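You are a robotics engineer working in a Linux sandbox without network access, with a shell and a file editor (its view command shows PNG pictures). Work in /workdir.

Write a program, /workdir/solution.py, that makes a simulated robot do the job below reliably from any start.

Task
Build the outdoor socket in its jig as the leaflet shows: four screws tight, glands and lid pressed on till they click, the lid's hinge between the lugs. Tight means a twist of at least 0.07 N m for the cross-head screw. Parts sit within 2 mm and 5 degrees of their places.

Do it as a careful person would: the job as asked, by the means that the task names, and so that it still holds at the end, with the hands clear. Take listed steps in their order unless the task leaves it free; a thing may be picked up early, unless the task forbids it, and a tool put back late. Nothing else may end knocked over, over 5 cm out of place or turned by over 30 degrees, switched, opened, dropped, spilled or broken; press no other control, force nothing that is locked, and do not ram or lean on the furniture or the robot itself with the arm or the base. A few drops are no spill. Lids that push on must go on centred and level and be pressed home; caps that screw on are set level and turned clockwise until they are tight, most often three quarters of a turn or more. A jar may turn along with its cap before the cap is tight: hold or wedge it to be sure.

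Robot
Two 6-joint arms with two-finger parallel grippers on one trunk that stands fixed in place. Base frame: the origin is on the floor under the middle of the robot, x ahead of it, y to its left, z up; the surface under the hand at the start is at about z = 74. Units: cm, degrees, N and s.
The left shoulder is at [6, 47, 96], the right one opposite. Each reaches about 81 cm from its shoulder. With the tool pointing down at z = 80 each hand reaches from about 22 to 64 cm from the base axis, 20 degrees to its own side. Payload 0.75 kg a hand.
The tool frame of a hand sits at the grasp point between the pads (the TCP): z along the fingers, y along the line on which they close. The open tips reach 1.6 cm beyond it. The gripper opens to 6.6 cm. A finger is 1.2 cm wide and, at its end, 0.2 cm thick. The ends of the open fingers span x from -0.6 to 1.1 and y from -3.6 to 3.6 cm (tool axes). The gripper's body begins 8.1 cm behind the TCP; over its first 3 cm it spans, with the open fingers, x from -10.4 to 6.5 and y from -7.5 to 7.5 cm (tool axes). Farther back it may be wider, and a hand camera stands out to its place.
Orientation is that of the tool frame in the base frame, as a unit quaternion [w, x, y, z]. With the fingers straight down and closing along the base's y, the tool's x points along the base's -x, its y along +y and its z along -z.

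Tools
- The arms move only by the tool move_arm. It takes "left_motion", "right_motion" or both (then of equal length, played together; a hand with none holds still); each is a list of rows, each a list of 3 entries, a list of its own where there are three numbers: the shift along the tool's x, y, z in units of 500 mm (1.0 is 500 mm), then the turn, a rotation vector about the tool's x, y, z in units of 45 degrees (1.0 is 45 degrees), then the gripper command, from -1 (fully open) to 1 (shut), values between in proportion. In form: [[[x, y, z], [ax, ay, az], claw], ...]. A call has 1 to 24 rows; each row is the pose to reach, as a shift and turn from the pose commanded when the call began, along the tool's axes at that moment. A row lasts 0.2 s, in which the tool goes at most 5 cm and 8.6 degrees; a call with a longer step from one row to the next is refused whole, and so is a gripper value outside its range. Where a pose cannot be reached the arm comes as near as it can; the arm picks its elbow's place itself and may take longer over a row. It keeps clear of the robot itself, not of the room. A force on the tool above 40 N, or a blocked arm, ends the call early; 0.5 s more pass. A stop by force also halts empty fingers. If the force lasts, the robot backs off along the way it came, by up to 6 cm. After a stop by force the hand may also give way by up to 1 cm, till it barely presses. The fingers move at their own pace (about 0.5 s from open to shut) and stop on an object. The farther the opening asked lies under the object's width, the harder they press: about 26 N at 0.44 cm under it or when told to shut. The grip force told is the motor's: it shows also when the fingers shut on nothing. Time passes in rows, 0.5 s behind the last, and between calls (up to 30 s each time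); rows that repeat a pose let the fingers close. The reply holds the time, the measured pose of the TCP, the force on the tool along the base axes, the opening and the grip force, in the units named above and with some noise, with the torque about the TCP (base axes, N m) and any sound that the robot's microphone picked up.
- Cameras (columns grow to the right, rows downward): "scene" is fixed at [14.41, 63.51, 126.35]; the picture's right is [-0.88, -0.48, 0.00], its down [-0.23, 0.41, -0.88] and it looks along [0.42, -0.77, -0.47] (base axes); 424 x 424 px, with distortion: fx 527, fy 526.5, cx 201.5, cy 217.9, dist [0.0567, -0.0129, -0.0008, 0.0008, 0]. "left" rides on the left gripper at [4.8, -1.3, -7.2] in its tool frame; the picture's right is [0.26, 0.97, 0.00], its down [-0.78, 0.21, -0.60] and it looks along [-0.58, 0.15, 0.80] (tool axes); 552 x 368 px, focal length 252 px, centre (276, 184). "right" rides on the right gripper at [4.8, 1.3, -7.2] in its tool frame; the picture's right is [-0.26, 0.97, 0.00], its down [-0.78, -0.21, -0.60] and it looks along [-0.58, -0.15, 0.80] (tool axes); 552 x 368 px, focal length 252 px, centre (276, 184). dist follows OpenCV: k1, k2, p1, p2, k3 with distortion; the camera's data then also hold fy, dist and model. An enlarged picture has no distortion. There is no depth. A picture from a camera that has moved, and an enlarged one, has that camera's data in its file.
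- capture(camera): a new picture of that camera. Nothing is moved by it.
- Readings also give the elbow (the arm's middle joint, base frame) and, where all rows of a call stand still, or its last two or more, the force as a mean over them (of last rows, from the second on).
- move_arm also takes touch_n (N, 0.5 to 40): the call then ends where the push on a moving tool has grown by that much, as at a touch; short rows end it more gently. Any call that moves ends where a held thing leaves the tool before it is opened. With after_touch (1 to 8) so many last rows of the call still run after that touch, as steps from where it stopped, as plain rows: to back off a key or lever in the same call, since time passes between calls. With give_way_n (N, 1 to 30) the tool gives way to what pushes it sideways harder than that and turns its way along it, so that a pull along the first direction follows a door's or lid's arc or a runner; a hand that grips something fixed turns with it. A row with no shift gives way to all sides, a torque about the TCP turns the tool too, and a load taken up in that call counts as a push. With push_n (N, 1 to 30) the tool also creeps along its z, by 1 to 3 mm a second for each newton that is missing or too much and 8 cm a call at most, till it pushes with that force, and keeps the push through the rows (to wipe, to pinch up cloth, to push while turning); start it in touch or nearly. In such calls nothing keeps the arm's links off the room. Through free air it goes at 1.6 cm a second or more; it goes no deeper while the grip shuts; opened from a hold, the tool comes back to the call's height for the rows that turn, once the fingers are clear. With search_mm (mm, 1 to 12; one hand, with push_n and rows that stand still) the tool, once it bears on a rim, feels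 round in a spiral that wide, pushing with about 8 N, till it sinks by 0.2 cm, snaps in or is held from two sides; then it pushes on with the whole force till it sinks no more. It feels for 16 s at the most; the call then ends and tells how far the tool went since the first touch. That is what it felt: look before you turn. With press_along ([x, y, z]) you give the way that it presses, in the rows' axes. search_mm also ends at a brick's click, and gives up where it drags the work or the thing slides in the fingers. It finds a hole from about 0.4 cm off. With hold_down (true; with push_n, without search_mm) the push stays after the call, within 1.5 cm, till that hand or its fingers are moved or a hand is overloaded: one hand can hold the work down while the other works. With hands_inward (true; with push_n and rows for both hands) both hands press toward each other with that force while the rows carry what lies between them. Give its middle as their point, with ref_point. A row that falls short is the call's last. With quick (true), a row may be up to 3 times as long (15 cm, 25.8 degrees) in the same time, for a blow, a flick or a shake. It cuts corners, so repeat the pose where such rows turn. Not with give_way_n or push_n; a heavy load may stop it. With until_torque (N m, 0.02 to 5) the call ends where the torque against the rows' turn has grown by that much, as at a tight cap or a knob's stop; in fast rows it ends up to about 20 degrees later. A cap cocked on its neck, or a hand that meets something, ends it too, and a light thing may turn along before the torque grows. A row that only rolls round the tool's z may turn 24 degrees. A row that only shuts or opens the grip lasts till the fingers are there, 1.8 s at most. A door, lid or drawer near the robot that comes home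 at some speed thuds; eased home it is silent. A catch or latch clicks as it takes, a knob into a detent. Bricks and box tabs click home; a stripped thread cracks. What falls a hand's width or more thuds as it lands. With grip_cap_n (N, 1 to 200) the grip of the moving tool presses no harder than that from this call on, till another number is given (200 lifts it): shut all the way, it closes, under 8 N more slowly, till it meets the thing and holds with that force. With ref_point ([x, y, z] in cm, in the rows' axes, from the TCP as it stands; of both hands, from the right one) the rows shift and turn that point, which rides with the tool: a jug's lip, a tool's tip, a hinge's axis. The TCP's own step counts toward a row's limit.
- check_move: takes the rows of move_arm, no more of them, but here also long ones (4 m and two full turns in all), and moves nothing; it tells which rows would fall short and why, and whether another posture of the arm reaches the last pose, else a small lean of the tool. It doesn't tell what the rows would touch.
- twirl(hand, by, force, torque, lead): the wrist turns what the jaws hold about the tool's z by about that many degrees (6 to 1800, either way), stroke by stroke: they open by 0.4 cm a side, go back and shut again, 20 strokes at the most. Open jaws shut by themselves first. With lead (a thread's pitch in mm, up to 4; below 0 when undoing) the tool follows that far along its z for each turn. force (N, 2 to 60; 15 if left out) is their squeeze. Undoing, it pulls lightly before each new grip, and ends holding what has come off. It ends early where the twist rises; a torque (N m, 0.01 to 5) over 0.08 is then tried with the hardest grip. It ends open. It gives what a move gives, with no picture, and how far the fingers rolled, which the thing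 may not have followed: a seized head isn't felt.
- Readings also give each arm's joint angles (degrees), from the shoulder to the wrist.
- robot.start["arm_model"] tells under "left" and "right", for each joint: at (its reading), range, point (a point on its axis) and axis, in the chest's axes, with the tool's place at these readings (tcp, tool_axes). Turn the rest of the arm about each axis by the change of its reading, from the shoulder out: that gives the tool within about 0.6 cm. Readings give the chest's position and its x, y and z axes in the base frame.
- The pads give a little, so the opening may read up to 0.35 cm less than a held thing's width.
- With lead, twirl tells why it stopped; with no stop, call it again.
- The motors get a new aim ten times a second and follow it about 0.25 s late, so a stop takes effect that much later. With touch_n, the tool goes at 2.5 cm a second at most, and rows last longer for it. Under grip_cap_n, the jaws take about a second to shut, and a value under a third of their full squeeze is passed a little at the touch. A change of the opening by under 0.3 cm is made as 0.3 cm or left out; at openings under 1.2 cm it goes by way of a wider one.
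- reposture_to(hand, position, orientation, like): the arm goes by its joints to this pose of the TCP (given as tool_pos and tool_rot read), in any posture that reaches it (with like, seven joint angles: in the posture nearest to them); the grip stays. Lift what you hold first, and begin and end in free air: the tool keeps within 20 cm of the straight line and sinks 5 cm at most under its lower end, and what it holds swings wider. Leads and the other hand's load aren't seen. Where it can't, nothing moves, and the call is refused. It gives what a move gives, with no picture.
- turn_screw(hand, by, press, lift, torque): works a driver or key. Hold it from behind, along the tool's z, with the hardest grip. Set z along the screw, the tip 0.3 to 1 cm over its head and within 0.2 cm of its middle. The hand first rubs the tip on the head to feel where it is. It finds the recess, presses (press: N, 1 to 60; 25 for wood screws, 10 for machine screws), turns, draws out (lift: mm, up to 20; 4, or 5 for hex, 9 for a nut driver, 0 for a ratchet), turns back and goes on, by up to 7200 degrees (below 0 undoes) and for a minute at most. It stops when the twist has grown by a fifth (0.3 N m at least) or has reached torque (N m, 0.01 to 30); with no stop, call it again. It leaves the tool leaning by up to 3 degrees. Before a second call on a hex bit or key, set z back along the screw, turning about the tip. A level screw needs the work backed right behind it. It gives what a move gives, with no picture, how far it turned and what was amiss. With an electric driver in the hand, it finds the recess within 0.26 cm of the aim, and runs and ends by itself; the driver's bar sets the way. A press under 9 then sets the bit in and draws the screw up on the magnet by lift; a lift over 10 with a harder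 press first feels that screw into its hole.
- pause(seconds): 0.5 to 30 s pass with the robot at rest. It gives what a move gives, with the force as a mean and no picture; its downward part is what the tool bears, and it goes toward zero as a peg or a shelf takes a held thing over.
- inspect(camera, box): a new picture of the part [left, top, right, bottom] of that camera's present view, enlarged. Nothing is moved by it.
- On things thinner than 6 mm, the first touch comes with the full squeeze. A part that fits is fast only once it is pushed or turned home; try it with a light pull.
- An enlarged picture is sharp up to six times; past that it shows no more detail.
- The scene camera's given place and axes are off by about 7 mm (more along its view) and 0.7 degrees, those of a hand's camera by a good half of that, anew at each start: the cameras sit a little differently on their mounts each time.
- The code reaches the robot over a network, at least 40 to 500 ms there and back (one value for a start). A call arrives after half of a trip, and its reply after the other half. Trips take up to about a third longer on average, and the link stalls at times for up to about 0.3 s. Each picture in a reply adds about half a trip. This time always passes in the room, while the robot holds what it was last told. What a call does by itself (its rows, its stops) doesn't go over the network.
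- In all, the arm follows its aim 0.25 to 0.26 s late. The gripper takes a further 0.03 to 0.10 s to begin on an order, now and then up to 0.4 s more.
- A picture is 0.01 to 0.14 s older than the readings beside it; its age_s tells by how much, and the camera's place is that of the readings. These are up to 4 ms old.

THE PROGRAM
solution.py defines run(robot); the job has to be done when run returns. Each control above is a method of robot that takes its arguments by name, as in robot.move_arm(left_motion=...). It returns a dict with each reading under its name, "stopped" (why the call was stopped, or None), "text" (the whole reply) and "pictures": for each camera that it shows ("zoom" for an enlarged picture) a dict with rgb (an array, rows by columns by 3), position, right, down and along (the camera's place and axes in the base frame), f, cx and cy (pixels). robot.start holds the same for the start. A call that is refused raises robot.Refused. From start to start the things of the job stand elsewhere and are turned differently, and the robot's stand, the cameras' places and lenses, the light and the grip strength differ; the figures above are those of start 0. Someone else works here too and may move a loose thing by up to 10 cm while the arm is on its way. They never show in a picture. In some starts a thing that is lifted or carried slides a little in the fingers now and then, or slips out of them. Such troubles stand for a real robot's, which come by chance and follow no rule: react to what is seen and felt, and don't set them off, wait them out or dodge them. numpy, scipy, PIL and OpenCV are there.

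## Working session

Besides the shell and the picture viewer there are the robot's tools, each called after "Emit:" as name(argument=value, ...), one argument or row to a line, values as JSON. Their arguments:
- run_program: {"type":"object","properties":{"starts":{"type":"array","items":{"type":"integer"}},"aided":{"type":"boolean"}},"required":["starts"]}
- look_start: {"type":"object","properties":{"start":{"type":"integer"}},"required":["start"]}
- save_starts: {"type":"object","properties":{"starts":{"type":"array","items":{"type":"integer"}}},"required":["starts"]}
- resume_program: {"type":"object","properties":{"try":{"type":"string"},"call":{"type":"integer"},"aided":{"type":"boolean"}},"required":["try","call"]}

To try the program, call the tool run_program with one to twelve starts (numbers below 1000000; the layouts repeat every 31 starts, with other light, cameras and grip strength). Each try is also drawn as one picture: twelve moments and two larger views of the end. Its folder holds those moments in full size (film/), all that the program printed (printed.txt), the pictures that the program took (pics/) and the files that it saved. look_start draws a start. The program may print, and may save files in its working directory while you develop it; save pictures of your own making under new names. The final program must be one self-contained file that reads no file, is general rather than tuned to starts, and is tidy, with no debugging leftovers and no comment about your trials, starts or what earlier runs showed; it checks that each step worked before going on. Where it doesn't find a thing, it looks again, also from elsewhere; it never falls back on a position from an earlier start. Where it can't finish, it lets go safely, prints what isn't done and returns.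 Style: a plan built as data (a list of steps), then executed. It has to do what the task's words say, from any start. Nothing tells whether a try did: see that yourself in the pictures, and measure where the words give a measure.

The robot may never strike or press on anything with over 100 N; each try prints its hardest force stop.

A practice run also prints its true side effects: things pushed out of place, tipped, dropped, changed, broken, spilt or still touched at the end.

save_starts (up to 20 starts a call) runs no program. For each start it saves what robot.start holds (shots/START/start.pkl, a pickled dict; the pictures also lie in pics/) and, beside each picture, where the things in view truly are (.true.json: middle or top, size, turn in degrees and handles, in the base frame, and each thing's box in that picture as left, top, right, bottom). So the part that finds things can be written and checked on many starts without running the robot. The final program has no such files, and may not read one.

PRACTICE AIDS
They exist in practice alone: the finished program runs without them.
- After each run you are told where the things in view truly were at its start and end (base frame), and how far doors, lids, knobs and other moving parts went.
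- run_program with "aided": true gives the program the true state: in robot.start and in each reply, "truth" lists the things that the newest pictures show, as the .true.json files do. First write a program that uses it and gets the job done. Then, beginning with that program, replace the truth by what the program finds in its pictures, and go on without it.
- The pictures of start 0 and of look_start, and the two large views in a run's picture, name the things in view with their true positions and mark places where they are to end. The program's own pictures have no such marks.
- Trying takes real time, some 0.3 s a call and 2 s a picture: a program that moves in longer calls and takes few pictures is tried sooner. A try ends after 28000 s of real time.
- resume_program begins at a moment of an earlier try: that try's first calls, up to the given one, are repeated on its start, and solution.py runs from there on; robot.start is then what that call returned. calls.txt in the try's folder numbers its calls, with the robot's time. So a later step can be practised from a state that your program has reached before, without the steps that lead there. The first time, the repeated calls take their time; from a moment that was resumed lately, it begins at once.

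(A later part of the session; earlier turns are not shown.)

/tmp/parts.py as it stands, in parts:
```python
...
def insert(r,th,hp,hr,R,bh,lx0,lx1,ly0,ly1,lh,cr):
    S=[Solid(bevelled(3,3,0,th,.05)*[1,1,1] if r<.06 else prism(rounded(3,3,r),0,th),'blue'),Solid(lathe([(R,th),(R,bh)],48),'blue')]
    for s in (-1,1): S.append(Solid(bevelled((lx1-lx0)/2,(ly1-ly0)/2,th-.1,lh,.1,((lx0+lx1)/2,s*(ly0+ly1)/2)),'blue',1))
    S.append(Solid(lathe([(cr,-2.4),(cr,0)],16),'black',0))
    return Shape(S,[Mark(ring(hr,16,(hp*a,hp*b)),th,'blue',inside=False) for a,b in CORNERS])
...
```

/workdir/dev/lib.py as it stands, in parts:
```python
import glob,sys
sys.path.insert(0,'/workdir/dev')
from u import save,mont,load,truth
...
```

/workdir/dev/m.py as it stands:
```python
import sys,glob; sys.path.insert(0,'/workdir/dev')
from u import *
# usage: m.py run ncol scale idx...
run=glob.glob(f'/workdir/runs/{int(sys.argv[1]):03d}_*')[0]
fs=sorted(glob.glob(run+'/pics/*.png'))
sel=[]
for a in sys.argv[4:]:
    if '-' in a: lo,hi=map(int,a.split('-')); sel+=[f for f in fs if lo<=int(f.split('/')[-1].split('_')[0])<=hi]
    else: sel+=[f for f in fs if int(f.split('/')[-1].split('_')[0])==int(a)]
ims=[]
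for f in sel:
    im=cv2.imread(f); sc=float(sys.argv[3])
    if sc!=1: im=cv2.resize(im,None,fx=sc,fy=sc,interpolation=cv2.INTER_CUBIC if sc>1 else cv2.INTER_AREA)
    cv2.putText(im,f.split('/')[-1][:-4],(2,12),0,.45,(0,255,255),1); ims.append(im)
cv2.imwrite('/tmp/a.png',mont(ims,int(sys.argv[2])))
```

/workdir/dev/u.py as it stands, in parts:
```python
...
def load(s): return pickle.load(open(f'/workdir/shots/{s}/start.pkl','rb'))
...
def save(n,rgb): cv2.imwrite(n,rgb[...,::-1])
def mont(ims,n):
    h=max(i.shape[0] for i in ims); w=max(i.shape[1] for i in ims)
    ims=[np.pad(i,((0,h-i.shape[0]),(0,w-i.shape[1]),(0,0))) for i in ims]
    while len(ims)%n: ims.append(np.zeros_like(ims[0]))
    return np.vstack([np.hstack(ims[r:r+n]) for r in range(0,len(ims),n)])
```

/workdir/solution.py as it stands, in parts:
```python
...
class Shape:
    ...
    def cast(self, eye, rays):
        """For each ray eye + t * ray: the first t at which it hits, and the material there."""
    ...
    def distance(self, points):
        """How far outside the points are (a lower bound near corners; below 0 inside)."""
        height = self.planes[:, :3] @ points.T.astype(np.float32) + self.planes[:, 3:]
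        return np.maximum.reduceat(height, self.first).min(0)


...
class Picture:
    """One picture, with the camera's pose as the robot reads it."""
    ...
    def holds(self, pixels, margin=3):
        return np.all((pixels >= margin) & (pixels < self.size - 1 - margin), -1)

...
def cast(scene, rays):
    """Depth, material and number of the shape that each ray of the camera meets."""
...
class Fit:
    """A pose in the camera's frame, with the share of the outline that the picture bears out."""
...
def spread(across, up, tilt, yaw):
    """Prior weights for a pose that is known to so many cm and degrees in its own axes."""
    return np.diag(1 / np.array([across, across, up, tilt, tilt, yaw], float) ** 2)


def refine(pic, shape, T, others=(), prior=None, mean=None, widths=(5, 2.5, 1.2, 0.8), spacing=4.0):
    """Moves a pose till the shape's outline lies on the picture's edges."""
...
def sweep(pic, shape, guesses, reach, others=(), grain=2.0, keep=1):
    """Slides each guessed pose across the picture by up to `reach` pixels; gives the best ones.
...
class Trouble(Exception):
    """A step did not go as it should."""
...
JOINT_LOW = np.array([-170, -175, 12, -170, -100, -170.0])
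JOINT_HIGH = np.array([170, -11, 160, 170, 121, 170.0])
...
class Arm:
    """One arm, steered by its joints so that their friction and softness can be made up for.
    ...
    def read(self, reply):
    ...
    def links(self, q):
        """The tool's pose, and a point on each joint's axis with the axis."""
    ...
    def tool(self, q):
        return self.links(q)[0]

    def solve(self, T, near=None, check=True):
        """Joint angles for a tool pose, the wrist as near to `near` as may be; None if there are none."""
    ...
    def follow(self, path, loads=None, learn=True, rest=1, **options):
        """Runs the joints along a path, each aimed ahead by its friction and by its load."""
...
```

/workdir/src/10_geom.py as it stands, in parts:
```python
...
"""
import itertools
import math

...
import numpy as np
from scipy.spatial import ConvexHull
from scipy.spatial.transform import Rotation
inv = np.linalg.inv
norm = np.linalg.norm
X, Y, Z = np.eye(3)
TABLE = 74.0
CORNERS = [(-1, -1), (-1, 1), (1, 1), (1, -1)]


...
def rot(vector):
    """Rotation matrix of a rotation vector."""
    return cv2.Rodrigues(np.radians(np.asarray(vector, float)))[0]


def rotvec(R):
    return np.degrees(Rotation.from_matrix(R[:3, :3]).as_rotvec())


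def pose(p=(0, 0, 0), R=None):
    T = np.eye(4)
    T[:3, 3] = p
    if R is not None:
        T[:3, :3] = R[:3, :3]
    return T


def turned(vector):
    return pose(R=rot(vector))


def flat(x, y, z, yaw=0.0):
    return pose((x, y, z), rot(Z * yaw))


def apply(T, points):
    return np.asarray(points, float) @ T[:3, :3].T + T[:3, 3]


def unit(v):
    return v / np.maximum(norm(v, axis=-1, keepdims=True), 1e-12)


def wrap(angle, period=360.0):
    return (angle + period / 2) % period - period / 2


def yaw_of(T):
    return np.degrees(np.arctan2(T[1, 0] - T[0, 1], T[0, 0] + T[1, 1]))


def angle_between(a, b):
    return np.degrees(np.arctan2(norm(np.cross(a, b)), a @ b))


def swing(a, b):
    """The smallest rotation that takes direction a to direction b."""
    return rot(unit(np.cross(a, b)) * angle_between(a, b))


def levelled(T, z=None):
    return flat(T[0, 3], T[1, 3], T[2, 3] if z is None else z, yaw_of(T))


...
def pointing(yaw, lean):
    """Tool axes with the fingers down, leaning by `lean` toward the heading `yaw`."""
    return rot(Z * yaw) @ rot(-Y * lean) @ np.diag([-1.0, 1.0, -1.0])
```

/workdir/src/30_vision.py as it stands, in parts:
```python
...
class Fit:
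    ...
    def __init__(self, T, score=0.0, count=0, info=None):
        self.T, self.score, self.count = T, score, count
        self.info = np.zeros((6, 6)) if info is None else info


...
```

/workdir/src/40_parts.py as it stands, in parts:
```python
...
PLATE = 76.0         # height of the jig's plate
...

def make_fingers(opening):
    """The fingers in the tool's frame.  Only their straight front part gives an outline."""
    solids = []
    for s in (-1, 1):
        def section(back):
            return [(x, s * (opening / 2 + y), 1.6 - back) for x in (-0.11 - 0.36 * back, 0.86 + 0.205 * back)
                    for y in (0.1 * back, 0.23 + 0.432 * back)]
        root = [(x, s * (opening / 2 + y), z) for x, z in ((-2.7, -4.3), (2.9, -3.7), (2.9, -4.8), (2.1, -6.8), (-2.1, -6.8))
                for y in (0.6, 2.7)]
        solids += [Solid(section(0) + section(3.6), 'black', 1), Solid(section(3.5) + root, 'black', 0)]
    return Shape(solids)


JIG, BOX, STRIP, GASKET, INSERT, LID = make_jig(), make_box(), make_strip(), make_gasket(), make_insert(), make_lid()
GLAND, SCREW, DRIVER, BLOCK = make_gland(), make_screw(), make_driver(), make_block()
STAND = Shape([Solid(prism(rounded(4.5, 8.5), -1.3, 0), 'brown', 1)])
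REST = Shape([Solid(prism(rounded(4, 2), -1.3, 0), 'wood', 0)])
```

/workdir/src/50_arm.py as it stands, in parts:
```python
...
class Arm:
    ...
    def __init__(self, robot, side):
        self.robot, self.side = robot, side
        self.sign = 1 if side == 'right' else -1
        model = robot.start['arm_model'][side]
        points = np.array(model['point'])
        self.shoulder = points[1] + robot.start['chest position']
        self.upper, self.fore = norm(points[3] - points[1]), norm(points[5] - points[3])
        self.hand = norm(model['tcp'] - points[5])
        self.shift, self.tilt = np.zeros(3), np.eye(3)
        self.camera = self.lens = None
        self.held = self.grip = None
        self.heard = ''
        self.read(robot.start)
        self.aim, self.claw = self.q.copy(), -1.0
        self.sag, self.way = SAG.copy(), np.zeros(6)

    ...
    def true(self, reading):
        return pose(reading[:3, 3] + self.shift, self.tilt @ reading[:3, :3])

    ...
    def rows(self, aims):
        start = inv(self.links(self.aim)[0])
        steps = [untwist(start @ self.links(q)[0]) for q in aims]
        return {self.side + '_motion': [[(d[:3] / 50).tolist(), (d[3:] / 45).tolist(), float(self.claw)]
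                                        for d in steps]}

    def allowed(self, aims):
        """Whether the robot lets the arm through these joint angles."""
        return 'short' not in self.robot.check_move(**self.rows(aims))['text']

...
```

```bash
cd /workdir; cat > src/60_cell.py <<'E'

# ---------------------------------------------------------------- the bench

class Thing:
    """Something on the bench.  `height` is that of its origin where it is first found."""

    def __init__(self, name, shape, height, colour=None, period=360):
        self.name, self.shape, self.height = name, shape, height
        self.colour, self.period = colour, period
        self.radius = norm(shape.points - shape.centre, axis=1).max()
        self.T = None
        self.fixed = False
        spots = np.unique((shape.points / 1.2).round(), axis=0, return_index=True)[1]
        self.spots = shape.points[spots]

    @property
    def middle(self):
        return apply(self.T, self.shape.centre)


def hand_cloud(opening, sign):
    """Balls (x, y, z, radius) that cover the gripper, in the tool's frame."""
    balls = []
    for back in (0, 0.5, 1, 1.6, 2.3, 3, 3.8, 4.7, 5.8, 7):
        xs = np.linspace(max(-0.11 - 0.36 * back, -2.8), 0.86 + 0.205 * back + 0.8 * (back > 4), 3)
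        balls += [(x, s * (opening / 2 + y), 1.6 - back, 0.02 + 0.02 * back) for x in xs for s in (-1, 1)
                  for y in (min(0.1 * back, 0.6), min(0.23 + 0.432 * back, 2.7))]
    balls += [(x, y, z, 0.7) for x in (-2.1, 2.9) for y in np.linspace(-7.6, 7.6, 9) for z in (-6.8, -9.2)]
    balls += [(x, y, z, 0.8) for x, z in ((-6, -8.4), (-8.2, -8.2), (-10.4, -8.2), (-11.3, -10.5), (-10, -13.4), (-7, -13.4))
              for y in (-2.4, 0, 2.4)]
    balls += [(-1, 0, z, 4.2) for z in (-11.5, -14.5, -17.5, -20)] + [(5, 1.3 * sign, -7.7, 2.0)]
    return np.array(balls)


class Bench:
    """The two arms among the things, and how they get about without touching any."""

    def __init__(self, robot):
        self.robot = robot
        self.left, self.right = self.arms = Arm(robot, 'left'), Arm(robot, 'right')
        self.jig = Thing('jig', JIG, PLATE, 'dark', 90)
        self.stand = Thing('stand', STAND, TABLE + 1.3, 'brown', 180)
        self.driver = Thing('electric driver', DRIVER, TABLE + 0.6, 'blue')
        self.box = Thing('box', BOX, TABLE, 'white', 180)
        self.insert = Thing('insert', INSERT, TABLE + 2.9, 'blue')
        self.lid = Thing('lid', LID, TABLE, 'blue')
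        self.gasket = Thing('gasket', GASKET, TABLE + 1.3, 'dark', 90)
        self.strip = Thing('terminal strip', STRIP, TABLE, 'white', 180)
        self.glands = [Thing(side + ' gland', GLAND, TABLE + 1.3, 'white', 0) for side in ('right', 'left')]
        self.screws = [Thing('screw %d' % (k + 1), SCREW, TABLE + 2.2, None, 0) for k in range(4)]
        self.block = Thing('tool block', BLOCK, TABLE + 7)
        self.rest = Thing('gasket rest', REST, TABLE + 1.3)
        self.things = [self.jig, self.stand, self.driver, self.box, self.insert, self.lid, self.gasket, self.strip,
                       *self.glands, *self.screws, self.block, self.rest]

    def other(self, arm):
        return self.left if arm is self.right else self.right

    def placed(self):
        """The things that are known to lie somewhere."""
        return [t for t in self.things if t.T is not None and all(t is not arm.held for arm in self.arms)]

    @staticmethod
    def balls(arm, q, opening, carried=True):
        T = arm.tool(q)
        elbow, wrist = arm.links(q)[1][2:4] + arm.shift
        cloud = hand_cloud(opening, arm.sign) if not isinstance(opening, np.ndarray) else opening
        parts = [np.c_[apply(T, cloud[:, :3]), cloud[:, 3]], np.c_[np.linspace(wrist, elbow, 7)[1:], np.full(6, 4.5)]]
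        if carried and arm.held:
            parts.append(np.c_[apply(T @ arm.grip, arm.held.spots), np.full(len(arm.held.spots), 0.3)])
        return np.vstack(parts)

    @staticmethod
    def room(balls, obstacles):
        """The least gap between the balls and the table, the back of the bench or an obstacle."""
        P, r = balls[:, :3], balls[:, 3]
        gap = min((P[:, 2] - TABLE - r).min(), (BACK + 0.3 * (P[:, 2] - TABLE) - P[:, 0] - r).min(), 5.0)
        for thing, T in obstacles:
            near = norm(P - apply(T, thing.shape.centre), axis=1) < thing.radius + r + max(gap, 0)
            if near.any():
                gap = min(gap, (thing.shape.distance(apply(inv(T), P[near])) - r[near]).min())
        return gap

    def clear(self, arm, path, margin):
        """Whether the arm keeps its distance from everything along a path; less of it at both ends."""
        obstacles = [(t, t.T) for t in self.placed()]
        other = self.other(arm)
        theirs = cKDTree(self.balls(other, other.q, other.width)[:, :3])
        cloud = hand_cloud(arm.width, arm.sign)

        def gap(q):
            balls = self.balls(arm, q, cloud)
            return min(self.room(balls, obstacles), (theirs.query(balls[:, :3])[0] - balls[:, 3]).min() - 6)

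        ends = [(q, gap(q)) for q in (path[0], path[-1])]
        for q in path[1:-1:3] + path[2:-1:3] + path[3:-1:3]:
            if gap(q) < min([margin] + [g - 0.25 + 0.08 * np.abs(q - end).max() for end, g in ends]):
                return False
        return True

    def routes(self, arm, goal):
        """Ways to a posture, the plainest first: each is a list of postures to pass."""
        def raised(q, up, back):
            T = arm.tool(q)
            inward = unit((arm.shoulder - T[:3, 3]) * (1, 1, 0))
            return arm.solve(pose(Z * up + inward * back - T[:3, 2] * 2 * (back > 0)) @ T, q)

        yield [goal]
        lifts = [(3, 0), (6, 0), (4, 4), (10, 4), (3, 10), (16, 8), (10, 14), (22, 14)]
        for a, b in sorted(itertools.product(range(len(lifts)), repeat=2), key=sum):
            yield [raised(arm.q, *lifts[a]), raised(goal, *lifts[b]), goal]
        draw = np.random.default_rng(0)
        for _ in range(250):
            first, last = (raised(q, *lifts[draw.integers(len(lifts))]) for q in (arm.q, goal))
            if first is not None and last is not None:
                via = (first + last) / 2 + draw.normal(size=6) * (15, 15, 15, 35, 25, 35) - (0, 18, 0, 0, 0, 0)
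                yield [first, np.clip(via, JOINT_LOW + 5, JOINT_HIGH - 5), last, goal]

    def travel(self, arm, T, margin=2.0):
        """Takes the hand to a pose through free air."""
        goal = arm.solve(T) if T.ndim == 2 else T
        if goal is None:
            raise Trouble('the %s arm does not reach where it should' % arm.side)
        other = self.other(arm)
        if norm(other.T[:3, 3] - arm.tool(goal)[:3, 3]) < 32 and not other.held:
            self.park(other)
        refusals = 0
        for route in self.routes(arm, goal):
            if any(q is None for q in route):
                continue
            path = [arm.q]
            for q in route:
                count = int(np.abs((q - path[-1]) * (1, 1, 0.7, 0.4, 0.4, 0.3)).max() / 1.6) + 1
                path += list(np.linspace(path[-1], q, count + 1)[1:])
            if not self.clear(arm, path, margin):
                continue
            if not arm.allowed(path[:0:-len(path) // 20 - 1][::-1]):
                refusals += 1
                if refusals > 8:
                    break
                continue
            stopped = arm.follow(path[1:2] + path[2:-3:2] + path[max(len(path) - 3, 2):], rest=2)
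            if stopped:
                raise Trouble('the %s arm was stopped on its way: %s' % (arm.side, stopped))
            return
        raise Trouble('there is no free way for the %s arm' % arm.side)

    def park(self, arm):
        T = pose((28, -30 * arm.sign, 106), pointing(20 * arm.sign, 5))
        if norm(arm.off(T)) > 4:
            self.travel(arm, T)
E
cat > src/70_eyes.py <<'E'

# ---------------------------------------------------------------- looking

# Where a hand goes to look over the bench: side, TCP, heading and lean.
LOOKOUTS = [('right', (30, -18, 104), 0, 32), ('right', (29, -18, 104), 0, 2),
            ('left', (32, 14, 104), 0, 30), ('left', (29, 16, 104), 0, 0),
            ('right', (36, -8, 104), 25, 22), ('left', (36, 24, 104), -10, 18),
            ('right', (28, -26, 102), -15, 22), ('left', (24, 10, 106), -10, -6),
            ('left', (40, 22, 102), -30, 10), ('right', (38, -22, 104), 35, 5)]
SURE = 0.62      # share of its outline that a thing must show


def colour_masks(rgb, table):
    """Which pixels are blue, white, dark or brown beside the table's wood."""
    c = np.log(rgb + 8)
    c -= np.median(c[table], 0)
    cool, light, green = c[..., 2] - c[..., 0], c[..., 1], c[..., 2] - c[..., 1]
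    blue = (cool > 1.0) & (green > 0.55)
    return {'blue': blue, 'white': (cool > 0.22) & (light > -0.55) & ~blue, 'dark': (cool > 0.15) & (light < -0.7) & ~blue,
            'brown': (light < -0.5) & (c[..., 0] - light > 0.03) & (cool < 0.45)}


class Eyes(Bench):
    """Finds the things in the pictures of the hands' cameras."""

    def __init__(self, robot):
        super().__init__(robot)
        for arm in self.arms:
            arm.lens = Picture(robot.start['pictures'][arm.side])
            arm.camera = inv(arm.reading) @ arm.lens.T
            self.calibrate(arm, arm.lens)

    @staticmethod
    def calibrate(arm, pic):
        """Finds how the camera sits on the hand from the outline of the fingers."""
        fit = refine(pic, make_fingers(arm.width), inv(arm.camera), prior=spread(0.4, 0.7, 0.5, 0.6),
                     widths=(12, 8, 4, 2, 1, 0.8), spacing=2)
        if fit.score > 0.5:
            arm.camera = inv(fit.T)

    def snap(self, arm, points=None, margin=0.5):
        """A new picture, enlarged on these points."""
        box = np.r_[0, 0, arm.lens.size]
        if points is not None:
            C = apply(inv(arm.T @ arm.camera), points)
            u = np.clip(arm.lens.pixels(C), 0, arm.lens.size)
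            half = (u.max(0) - u.min(0)) / 2 + margin * arm.lens.f / max(C[:, 2].mean(), 3)
            half = np.clip((half / arm.lens.size).max(), 1 / 12, 0.5) * arm.lens.size
            middle = np.clip((u.max(0) + u.min(0)) / 2, half, arm.lens.size - half)
            box = np.r_[middle - half, middle + half]
        reply = self.robot.inspect(camera=arm.side, box=[int(round(v)) for v in box])
        if arm.side + '_tool_pos' in reply:
            arm.read(reply)
        return Picture(reply['pictures']['zoom'])

    def around(self, arm, thing, T):
        """The shapes that may hide a thing at T or lie behind it, in the camera's frame."""
        view = inv(arm.T @ arm.camera)
        shapes = [(make_fingers(round(arm.width, 2)), inv(arm.camera))]
        sight = apply(view @ T, thing.shape.centre)
        for t, pose_ in [(t, t.T) for t in self.placed()] + ([(arm.held, arm.T @ arm.grip)] if arm.held else []):
            centre = apply(view @ pose_, t.shape.centre)
            spans = np.degrees(t.radius / norm(centre) + thing.radius / norm(sight))
            if t is not thing and angle_between(centre, sight) < 1.2 * spans:
                shapes.append((t.shape, view @ pose_))
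        return shapes

    def match(self, arm, pic, thing, guesses, reach, prior):
        """The pose near one of the guesses that suits the picture best, in the camera's frame."""
        view = inv(arm.T @ arm.camera)
        scale = pic.f / max(apply(view @ guesses[0], thing.shape.centre)[2], 3)
        grain = float(np.clip(0.07 * scale, 1, 4))
        others = self.around(arm, thing, guesses[0])
        fits = [Fit(view @ T) for T in guesses]
        if reach:
            fits = sweep(pic, thing.shape, [f.T for f in fits], reach * scale, others, grain, keep=3)
        fits = [refine(pic, thing.shape, f.T, others, prior, widths=(2.5 * grain, 1.5 * grain, grain), spacing=5)
                for f in fits]
        best = max(fits, key=lambda f: f.score * f.count / (f.count + 15), default=Fit(view @ guesses[0]))
        return refine(pic, thing.shape, best.T, others, prior, widths=(1.5, 1.0, 1.0), spacing=3)

    @staticmethod
    def anchor(arm, thing, fit, height):
        """Corrects the hand's pose by a thing that is known to lie level at a height; gives the thing's pose."""
        arm.tilt = swing((arm.T @ arm.camera @ fit.T)[:3, 2], Z) @ arm.tilt
        if thing.fixed:
            arm.tilt = rot(Z * wrap(yaw_of(thing.T) - yaw_of(arm.T @ arm.camera @ fit.T), thing.period)) @ arm.tilt
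            arm.shift += thing.T[:3, 3] - (arm.T @ arm.camera @ fit.T)[:3, 3]
            return thing.T
        arm.shift[2] += height - (arm.T @ arm.camera @ fit.T)[2, 3]
        return levelled(arm.T @ arm.camera @ fit.T)

    @staticmethod
    def spun(thing, T, step):
        """The pose T turned about its own axis in all the ways that look different."""
        return [T @ turned(Z * a) for a in np.arange(0, min(thing.period, 90 if thing.shape is BOX else 360) or 1, step)]

    def spots(self, arm, pic, thing):
        """Places on the bench where the picture has a patch of the thing's colour and size."""
        view, cell = inv(arm.T @ arm.camera), 0.5
        grid = np.stack(np.meshgrid(np.arange(20, BACK, cell), np.arange(-44, 44, cell), indexing='ij'), -1)

        def pixels(z):
            return pic.pixels(apply(view, np.dstack([grid, np.full(grid.shape[:2], z)])))

        rays = pic.rays(np.mgrid[2:pic.size[1]:4, 2:pic.size[0]:4].reshape(2, -1).T[:, ::-1])
        hidden = cast([(make_fingers(round(arm.width, 2)), inv(arm.camera))] +
                      [(t.shape, view @ t.T) for t in self.placed() if t.colour and t is not thing], rays)[2] >= 0
        hidden = cv2.dilate(hidden.reshape((pic.size[1] + 1) // 4, -1).astype(np.uint8), np.ones((3, 3)))
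        hidden = cv2.resize(hidden, tuple(pic.size), interpolation=cv2.INTER_NEAREST) > 0
        u = pixels(TABLE)
        u = u[pic.holds(u)].astype(int)
        u = u[~hidden[u[:, 1], u[:, 0]]]
        mask = colour_masks(pic.smooth, (u[:, 1], u[:, 0]))[thing.colour] & ~hidden
        shape = thing.shape
        body = shape.solids[0].points
        u = pixels(thing.height + body[:, 2].mean()).astype(np.float32)
        top = cv2.remap(mask.astype(np.float32), u[..., 0], u[..., 1], cv2.INTER_LINEAR)
        size = np.sqrt(np.prod(np.ptp(body[:, :2], axis=0))) / cell
        patch = cv2.GaussianBlur(top, (0, 0), 0.35 * size) - 0.8 * cv2.GaussianBlur(top, (0, 0), 0.9 * size)
        found = []
        while len(found) < 4 and patch.max() > 0.07:
            place = grid[np.unravel_index(patch.argmax(), patch.shape)]
            patch[norm(grid - place, axis=2) < max(size * cell, 3)] = 0
            found.append(flat(*place, thing.height))
        return found

    def discover(self, arm, pic, thing):
        """Looks for a thing in a wide picture, and makes sure of it in an enlarged one."""
        view = inv(arm.T @ arm.camera)
        rough = []
        for T in self.spots(arm, pic, thing):
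            scale = pic.f / apply(view @ T, thing.shape.centre)[2]
            guesses = [view @ G for G in self.spun(thing, T, 15)]
            rough += sweep(pic, thing.shape, guesses, 2.5 * scale, self.around(arm, thing, T), 1.0)
        for fit in sorted(rough, key=lambda f: -f.score)[:2]:
            if fit.score < 0.25:
                break
            T = inv(view) @ fit.T
            close = self.snap(arm, apply(T, thing.shape.points), 1.2)
            fit2 = self.match(arm, close, thing, self.spun(thing, T, 10), 1.0, spread(3, 3, 4, 8))
            print('  discover', thing.name, T[:3, 3].round(1), round(fit.score, 2), round(fit2.score, 2), fit2.count)  # DEV
            if fit2.score > SURE:
                thing.T = self.anchor(arm, thing, fit2, thing.height)
                return True
        return False

    def search(self, things, lookouts=LOOKOUTS):
        """Looks over the bench from one place after another till all of these things are found."""
        for side, position, heading, lean in lookouts:
            if all(t.T is not None for t in things):
                return
            arm = getattr(self, side)
            self.travel(arm, pose(position, pointing(heading, lean)))
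            pic = self.snap(arm)
            if self.jig.T is not None:
                self.bearings(arm)
            for thing in things:
                if thing.T is None and self.discover(arm, pic, thing) and thing is self.jig:
                    self.jig.T, self.jig.fixed = pose(self.jig.T[:3, 3]), True
                    self.bearings(arm)
        lost = [t.name for t in things if t.T is None]
        if lost:
            raise Trouble('could not find the ' + ', the '.join(lost))

    def bearings(self, arm, reach=4.0):
        """Corrects the hand's pose by the jig, if that is in view."""
        C = apply(inv(arm.T @ arm.camera), self.jig.middle)
        if C[2] < 5 or not arm.lens.holds(arm.lens.pixels(C), 0):
            return False
        pic = self.snap(arm, apply(self.jig.T, JIG.points), reach)
        fit = self.match(arm, pic, self.jig, [self.jig.T @ turned(Z * a) for a in (-4, 0, 4)], reach, spread(3, 3, 4, 5))
        print('  bearings', arm.side, round(fit.score, 2), fit.count)  # DEV
        if fit.score > 0.5 and fit.count > 150:
            self.anchor(arm, self.jig, fit, PLATE)
            return True
        return False
E
python3 - <<'E'
s=open('/workdir/src/10_geom.py').read()
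s=s.replace("from scipy.spatial import ConvexHull","from scipy.spatial import ConvexHull, cKDTree").replace("TABLE = 74.0\n","TABLE = 74.0\nBACK = 70.5          # the hands keep before this line, behind which the leaflet stands\n").replace("import itertools\n","import functools\nimport itertools\n")
open('/workdir/src/10_geom.py','w').write(s)
s=open('/workdir/src/40_parts.py').read()
s=s.replace("def make_fingers","@functools.lru_cache(maxsize=8)\ndef make_fingers")
open('/workdir/src/40_parts.py','w').write(s)
E
cat > dev/e1.py <<'E'
np.set_printoptions(suppress=True,linewidth=200,precision=2)
import pickle,time
def run(robot):
    b=Eyes(robot)
    print(robot.check_move(**b.right.rows([b.right.q+1,b.right.q+5]))['text'])
    print(robot.check_move(**b.right.rows([b.right.q+1,b.right.solve(pose((25,-35,77),pointing(30,20)),spare=-20)]))['text'])
    print(list(robot.inspect(camera='left',box=[0,0,552,368]).keys()))
    try: b.search(b.things[:8])
    except Trouble as e: print(e)
    for t in b.things[:8]: print(t.name,None if t.T is None else (t.T[:3,3],round(yaw_of(t.T))))
    for a in b.arms: print(a.shift,rotvec(a.tilt))
E
cat src/[1-7]*.py dev/e1.py > solution.py
```

```text
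(no output)
```

Emit:
run_program(
  starts=[0],
)

```text
start 0: the program ran to its end; ended at 41 s after 42 calls; force stops 0; side effects: none; picture: runs/015_start0/film.png
truly, at the start (base frame, cm): large socket box middle [32.4, -10.4, 76.5], turned 174.0 degrees; terminal strip middle [47.1, 7.4, 74.7], turned 89.0 degrees; large gasket middle [38.7, 15.2, 75.4], turned -66.0 degrees; large socket insert middle [61.3, -7.1, 76.2], turned -1.0 degrees; large cable gland middle [45.4, -25.1, 75.5], turned 67.0 degrees; large cable gland middle [42.5, -31.7, 75.5], turned 67.0 degrees; cross-head screw middle [42.2, -21.8, 75.2], turned 67.0 degrees; cross-head screw middle [40.8, -25.1, 75.2], turned 67.0 degrees; cross-head screw middle [39.4, -28.4, 75.2], turned 67.0 degrees; cross-head screw middle [37.9, -31.7, 75.2], turned 67.0 degrees; large socket lid middle [54.3, 13.6, 74.6], turned -57.0 degrees; gasket rest middle [38.7, 15.2, 74.6], turned -66.0 degrees; electric cross screwdriver middle [60.5, -20.0, 89.9], turned -97.0 degrees; cross screwdriver middle [59.6, -28.3, 84.1], turned -97.0 degrees; screw stand middle [42.1, -27.7, 74.6], turned -113.0 degrees; way bar (green end pushed in: it drives in; red: o middle [60.0, -19.9, 84.8], slid to 0.5 (shut -0.5, open 0.5)
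truly, at the end (base frame, cm): large socket box middle [32.4, -10.4, 76.5], turned 174.0 degrees; terminal strip middle [47.1, 7.4, 74.7], turned 89.0 degrees; large gasket middle [38.7, 15.2, 75.4], turned -66.0 degrees; large socket insert middle [61.3, -7.1, 76.2], turned -1.0 degrees; large cable gland middle [45.4, -25.1, 75.5], turned 67.0 degrees; cross-head screw middle [40.8, -25.1, 75.2], turned 67.0 degrees; cross-head screw middle [39.4, -28.4, 75.2], turned 67.0 degrees; large socket lid middle [54.3, 13.6, 74.6], turned -57.0 degrees; electric cross screwdriver middle [60.5, -20.0, 89.9], turned -97.0 degrees; way bar (green end pushed in: it drives in; red: o middle [60.0, -19.9, 84.8], slid to 0.5 (shut -0.5, open 0.5); screw stand middle [42.1, -27.7, 74.6], turned -113.0 degrees; cross screwdriver middle [59.6, -28.3, 84.1], turned -97.0 degrees; electric cross screwdriver shaft middle [60.6, -20.0, 79.5], turned to -0.0 degrees (shut 0.0, open 360.0); gasket rest middle [38.7, 15.2, 74.6], turned -66.0 degrees; spring clip middle [45.4, 47.8, 77.7], turned -90.0 degrees; tool block middle [60.1, -24.2, 77.5], turned -97.0 degrees
truly, parts that move: way bar (green end pushed in: it drives in; red: o slides from -5 (shut) to 5 (open) mm: 5 at the start, 5 to 5 on the way, 5 at the end; electric cross screwdriver shaft turns from 0 (shut) to 360 (open) degrees: -0 at the start, -0 to -0 on the way, -0 at the end
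every row is in reach
right hand would fall short: row 2 (row 2: the arm can't take that pose from this posture; short by 2.0 cm and 2.0 degrees; no clear posture reaches the last pose from here; it does with the tool turned by [-14.0, 4.0, -4.0] degrees about the base axes)
['stopped', 'text', '1.00 times; it has an f, cx and cy of its own', 'pictures']
  discover stand [ 44.2 -29.4  75.4] 0.33 0.99 266
  discover electric driver [ 61.  -20.2  74.6] 0.74 0.9 223
  discover box [71.6 11.8 74.9] 0.44 0.81 305
  discover insert [ 56.9 -12.1  76.6] 0.43 0.28 550
  discover insert [45.6 -1.9 76.2] 0.32 0.23 386
  discover lid [ 62.2 -11.   74.4] 0.66 0.32 211
  discover lid [48.5  2.3 74. ] 0.42 0.5 186
  discover terminal strip [ 58.7 -12.8  75.6] 0.31 0.28 249
  discover terminal strip [ 65.6 -11.3  71.3] 0.28 0.35 123
  discover jig [ 53.9 -10.4  74.8] 0.29 0.25 1072
  discover insert [ 63.  -12.7  76.9] 0.58 0.86 478
  discover gasket [ 33.8 -11.1  75.3] 0.3 0.31 491
  discover gasket [46.8 -1.8 75.3] 0.25 0.34 398
  discover terminal strip [ 35.5 -11.7  74.2] 0.28 0.34 189
  discover terminal strip [51.1 -7.  74.4] 0.26 0.27 197
  discover lid [56.2 13.1 74.2] 0.77 0.78 233
  discover terminal strip [46.5  7.2 74.1] 0.65 0.98 378
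  discover gasket [39.2 14.6 75.9] 0.64 0.96 575
  discover jig [51.3 -4.5 74.6] 0.29 0.68 1168
  bearings right 0.64 837
jig (array([50.72, -5.25, 76.  ]), 0)
stand (array([ 42.59, -27.93,  75.3 ]), -24)
electric driver (array([ 60.86, -20.25,  74.6 ]), -7)
box (array([66.51,  4.4 , 74.  ]), 115)
insert (array([61.41, -7.42, 76.9 ]), 89)
lid (array([53.85, 13.43, 74.  ]), 33)
gasket (array([38.74, 14.82, 75.3 ]), 23)
terminal strip (array([47.78,  6.33, 74.  ]), 88)
[ 0.    0.   -0.02] [-0.9   1.92 -0.02]
[0.17 0.01 0.66] [1.89 1.19 0.05]
```

```bash
cd /workdir; python3 dev/m.py 15 6 0.45 1-99
```

```text
(no output)
```

View /tmp/a.png

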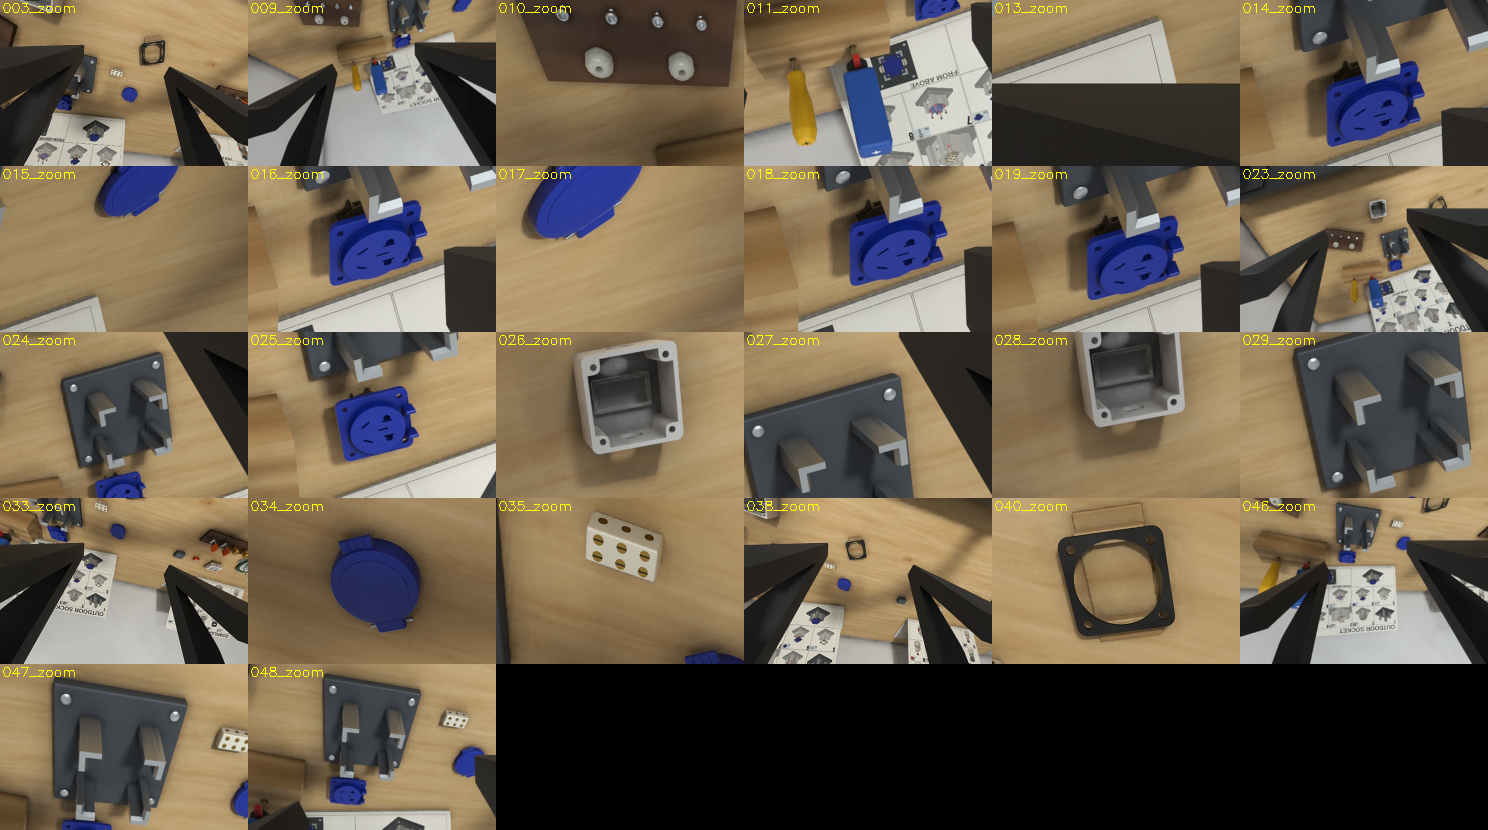

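```bash
cd /workdir; export OMP_NUM_THREADS=1 OPENBLAS_NUM_THREADS=1; python3 - <<'E'
s=open('/workdir/src/70_eyes.py').read()
a=s.index("    def match("); b=s.index("    @staticmethod\n    def anchor")
s=s[:a]+'''    def match(self, arm, pic, thing, guesses, reach, prior):
        """The pose near one of the guesses that suits the picture best, in the camera's frame."""
        view = inv(arm.T @ arm.camera)
        scale = pic.f / max(apply(view @ guesses[0], thing.shape.centre)[2], 3)
        grain = float(np.clip(0.03 * thing.radius * scale, 1, 6))
        others = self.around(arm, thing, guesses[0])
        fits = [Fit(view @ T) for T in guesses]
        if reach:
            fits = sweep(pic, thing.shape, [f.T for f in fits], reach * scale, others, grain, keep=3)
        fits = [refine(pic, thing.shape, f.T, others, prior, widths=(2.2 * grain, 1.2 * grain, max(0.6 * grain, 1)))
                for f in fits]
        best = max(fits, key=lambda f: f.score * f.count / (f.count + 15), default=Fit(view @ guesses[0]))
        if grain > 1:
            best = refine(pic, thing.shape, best.T, others, prior, widths=(1.5, 1.0, 1.0), spacing=3)
        centre = apply(best.T, thing.shape.centre)
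        whole = pic.pixels(apply(best.T, thing.spots))
        hidden = cast(others, pic.rays(whole))[0] < centre[2] - thing.radius
        best.shown = np.mean(pic.holds(whole) & ~hidden)
        return best

'''+s[b:]
a=s.index("    def discover("); b=s.index("    def search(")
s=s[:a]+'''    def likely(self, arm, pic, thing):
        """Poses at which a wide picture may show the thing, the best first."""
        fits = [self.match(arm, pic, thing, self.spun(thing, T, 12), 1 + 0.4 * thing.radius, spread(3, 1, 2, 8))
                for T in self.spots(arm, pic, thing)]
        fits = sorted((f for f in fits if f.shown > 0.75 and f.score > 0.4), key=lambda f: -f.score)
        return [(arm.T @ arm.camera @ f.T, f.score) for f in fits[:2]]

    def discover(self, arm, pic, thing):
        """Looks for a thing in a wide picture, and makes sure of it in an enlarged one."""
        for T, sc in self.likely(arm, pic, thing):
            close = self.snap(arm, apply(T, thing.shape.points), 1.2)
            fit = self.match(arm, close, thing, self.spun(thing, T, 10), 1.0, spread(3, 3, 4, 8))
            W = arm.T @ arm.camera @ fit.T
            upright = angle_between(W[:3, 2], Z) < 10 and abs(W[2, 3] - thing.height) < 3.5
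            print('  discover', thing.name, W[:3, 3].round(1), round(sc, 2), round(fit.score, 2), fit.count, fit.shown, upright)  # DEV
            if fit.score > SURE and fit.shown > 0.75 and upright:
                thing.T = self.anchor(arm, thing, fit, thing.height)
                return True
        return False

'''+s[b:]
s=s.replace('''        reply = self.robot.inspect(camera=arm.side, box=[int(round(v)) for v in box])
        if arm.side + '_tool_pos' in reply:
            arm.read(reply)
        return Picture(reply['pictures']['zoom'])
''','''        pic = Picture(self.robot.inspect(camera=arm.side, box=[int(round(v)) for v in box])['pictures']['zoom'])
        if arm.mount is None:
            arm.mount = inv(arm.reading) @ pic.T
        arm.reading = pic.T @ inv(arm.mount)
        return pic
''')
open('/workdir/src/70_eyes.py','w').write(s)
s=open('/workdir/src/50_arm.py').read()
s=s.replace("self.camera = self.lens = None","self.lens = self.mount = self.camera = None")
open('/workdir/src/50_arm.py','w').write(s)
s=open('/workdir/src/30_vision.py').read()
s=s.replace("self.T, self.score, self.count = T, score, count","self.T, self.score, self.count, self.shown = T, score, count, 1.0")
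open('/workdir/src/30_vision.py','w').write(s)
E
cat > dev/t_find.py <<'E'
import sys; sys.path.insert(0,'/workdir/dev')
from lib import *
class Rb: pass
N={'stand':'screw stand','electric driver':'electric cross screwdriver','box':'large socket box','insert':'large socket insert','lid':'large socket lid','gasket':'large gasket','terminal strip':'terminal strip'}
for s in range(int(sys.argv[1]),31,2):
    rb=Rb(); rb.start=load(s); b=Eyes(rb); out='%2d'%s
    for arm in b.arms:
        tr={t['name']:t for t in json.load(open(f'/workdir/shots/{s}/pics/000_{arm.side}.true.json'))['things']}
        pic=arm.lens; out+=' |%s|'%arm.side[0]
        for t in b.things[:8]:
            L=b.likely(arm,pic,t); x=tr.get(N.get(t.name))
            if t is b.jig:
                if L: out+=' jig %.1f %.1f %.0f (%.2f)'%(*L[0][0][:2,3],wrap(yaw_of(L[0][0]),90),L[0][1])
                continue
            ok=[x is not None and norm(apply(T,t.shape.centre)[:2]-x['centre'][:2])<4 for T,sc in L]
            if any(ok): out+=' %s%s.%02d'%(t.name[:2],'' if ok[0] else '2',L[ok.index(True)][1]*99)
            elif L: out+=' (%s!%02d)'%(t.name[:2],L[0][1]*99)
            if x is not None and not any(ok):
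                view=inv(arm.T@arm.camera); bx=np.array(x['box']); u=np.array([[bx[i],bx[j]] for i in (0,2) for j in (1,3)],float)
                if pic.holds(u).all() and (cast([(make_fingers(6.6),inv(arm.camera))],pic.rays(u))[2]<0).all(): out+=' MISS-'+t.name[:3]
    print(out,flush=True)
E
time (python3 dev/t_find.py 0 > /tmp/f0 & python3 dev/t_find.py 1 > /tmp/f1; wait); sort -n /tmp/f0 /tmp/f1
```

```text
Traceback (most recent call last):
  File "/workdir/dev/t_find.py", line 19, in <module>
    view=inv(arm.T@arm.camera); bx=np.array(x['box']); u=np.array([[bx[i],bx[j]] for i in (0,2) for j in (1,3)],float)
                                            ~^^^^^^^
KeyError: 'box'
Traceback (most recent call last):
  File "/workdir/dev/t_find.py", line 19, in <module>
    view=inv(arm.T@arm.camera); bx=np.array(x['box']); u=np.array([[bx[i],bx[j]] for i in (0,2) for j in (1,3)],float)
                                            ~^^^^^^^
KeyError: 'box'

real	0m6.266s
user	0m10.909s
sys	0m0.994s
```

```bash
cd /workdir; export OMP_NUM_THREADS=1 OPENBLAS_NUM_THREADS=1; sed -i "s/if x is not None and not any(ok):/if x is not None and 'box' in x and not any(ok):/" dev/t_find.py; time (python3 dev/t_find.py 0 > /tmp/f0 & python3 dev/t_find.py 1 > /tmp/f1; wait); sort -n /tmp/f0 /tmp/f1
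```

```text
 0 |l| (in!40) li.92 ga.89 te.78 |r| st.91 el.91 (bo!44) (in!45)
 1 |l| in.86 li.95 MISS-gas te.68 |r| jig 50.8 -5.4 1 (0.76) st.98 el.93 in.88 (li!47)
 2 |l| bo.89 in.81 li.93 (ga!53) |r| el.96 MISS-ter
 3 |l| bo.93 in.76 li.99 (ga!40) (te!41) |r| st.99 el.94 bo.79 (ga!51) te.62
 4 |l| bo.80 li.98 (ga!40) te.45 |r| st.99 el.97 (bo!42) (in!50) (te!45)
 5 |l| bo.81 li.99 ga.88 te.47 |r| st.99 el.94 (in!44) (ga!44) (te!45)
 6 |l| (el!42) bo.83 in.77 li.98 ga.89 (te!48) MISS-ter |r| st.98 el.94 (ga!40) (te!40) MISS-ter
 7 |l| (el!40) bo.80 li.98 (ga!44) MISS-gas (te!47) MISS-ter |r| st.98 el.91 in.70 (li!61)
 8 |l| bo.89 in.86 li.95 (ga!53) MISS-gas te.62 |r| jig 55.9 -10.1 2 (0.77) (st!60) el.90 (ga!40) te.82
 9 |l| bo.89 li.94 (ga!53) MISS-gas (te!40) |r| st.93 el.97 (bo!62) (in!50) (li!63) (ga!43)
10 |l| bo.91 in.83 li.89 te.42 |r| (st!64) el.96 (bo!48) (in!40)
11 |l| (bo!43) (in!49) li.97 ga.89 te.77 |r| st.95 el.93 in.95 (li!42) (te!40)
12 |l| bo.85 in.91 li.98 ga.83 te.62 |r| st.98 el.95 bo.86 in.87 (li!51)
13 |l| (el!40) bo.86 in.93 li.97 ga.81 te.76 |r| (st!49) el.98 in.89 (li!50)
14 |l| bo.86 in.90 li.97 (ga!43) MISS-gas te.47 |r| jig 50.7 -3.8 1 (0.73) st.98 el.95 (bo!57) (in!57) (ga!48) (te!44)
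15 |l| bo.95 in.84 li.98 ga.91 te.56 |r| jig 50.8 -14.5 -1 (0.67) el.94 (in!51) (li!60) (ga!40)
16 |l| (in!40) li.91 ga.87 te.61 |r| st.84 el.95 (in!49) (li!67)
17 |l| bo.95 (in!47) li.99 ga.89 MISS-ter |r| (st!59) MISS-sta el.98 bo.78 (ga!45) te.82
18 |l| (el!53) bo.84 in.88 li.92 (ga!41) te.57 |r| (st!57) el.94 bo.90 in.96 (li!46) (ga!42) te.79
19 |l| bo.81 (in!39) li.92 (ga!47) te.43 |r| st.70 el.96 (bo!45) (in!45)
20 |l| bo.84 in.84 li.92 (ga!50) (te!40) |r| st.99 el.97 te.48
21 |l| (bo!40) in.83 li.98 (ga!43) te.93 |r| st.96 el.97 bo.89 (in!49) (li!50)
22 |l| in.94 li.98 (ga!51) te.66 |r| st.99 el.98 bo.79 (in!46)
23 |l| bo.91 li.97 ga.92 te.42 |r| st.94 el.95 bo.72 (in!44) (ga!45) (te!43)
24 |l| (el!48) bo.85 in.94 li.97 (ga!42) (te!40) MISS-ter |r| (st!57) el.95 (bo!52) in.90 (li!70) (te!40)
25 |l| (el!42) bo.83 (in!45) li.98 MISS-gas te.46 |r| st.98 el.90 in.92 (li!47)
26 |l| bo.94 in.87 li.97 (ga!48) MISS-gas te.65 |r| st.96 el.94 bo.80 in.88 (li!53)
27 |l| (el!43) bo.86 (in!50) li.99 (ga!48) (te!40) |r| MISS-sta el.88 (bo!48) in.90 (li!46) te.42
28 |l| bo.94 in.88 li.98 (ga!51) te.59 |r| st.98 el.96 (bo!43)
29 |l| bo.91 (in!43) li.96 |r| st.86 el.90 (in!42)
30 |l| (bo!41) li.96 ga.86 te.54 |r| (st!43) el.97 (bo!42) (in!43) (ga!40)
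real	1m41.985s
user	3m4.860s
sys	0m12.270s
```

```bash
cd /workdir; export OMP_NUM_THREADS=1 OPENBLAS_NUM_THREADS=1; cat > /tmp/a.py <<'E'
import sys; sys.path.insert(0,'/workdir/dev')
from lib import *
class Rb: pass
ims=[]
for s,side,name in ((1,'left','gasket'),(7,'left','gasket'),(8,'left','gasket'),(6,'left','strip'),(17,'right','stand'),(24,'left','strip')):
    rb=Rb(); rb.start=load(s); b=Eyes(rb); arm=getattr(b,side); pic=arm.lens; t=getattr(b,name)
    sp=b.spots(arm,pic,t); im=pic.rgb.copy()
    hid=pic.smooth.mean(2)<50
    u=np.argwhere(~hid); u=u[u[:,0]<200]
    m=colour_masks(pic.smooth,(u[:,0],u[:,1])); k=im//2
    for c,col in (('blue',(0,0,255)),('white',(255,255,255)),('dark',(0,160,0)),('brown',(255,0,0))): k[m[c]]=col
    for T in sp: cv2.circle(im,tuple(pic.pixels(apply(inv(arm.T@arm.camera)@T,t.shape.centre)).astype(int).tolist()),9,(255,0,255),1)
    ims.append(np.vstack([im[:220],k[:220]]))
save('/tmp/a.png',mont(ims,3))
E
python3 /tmp/a.py
```

```text
(no output)
```

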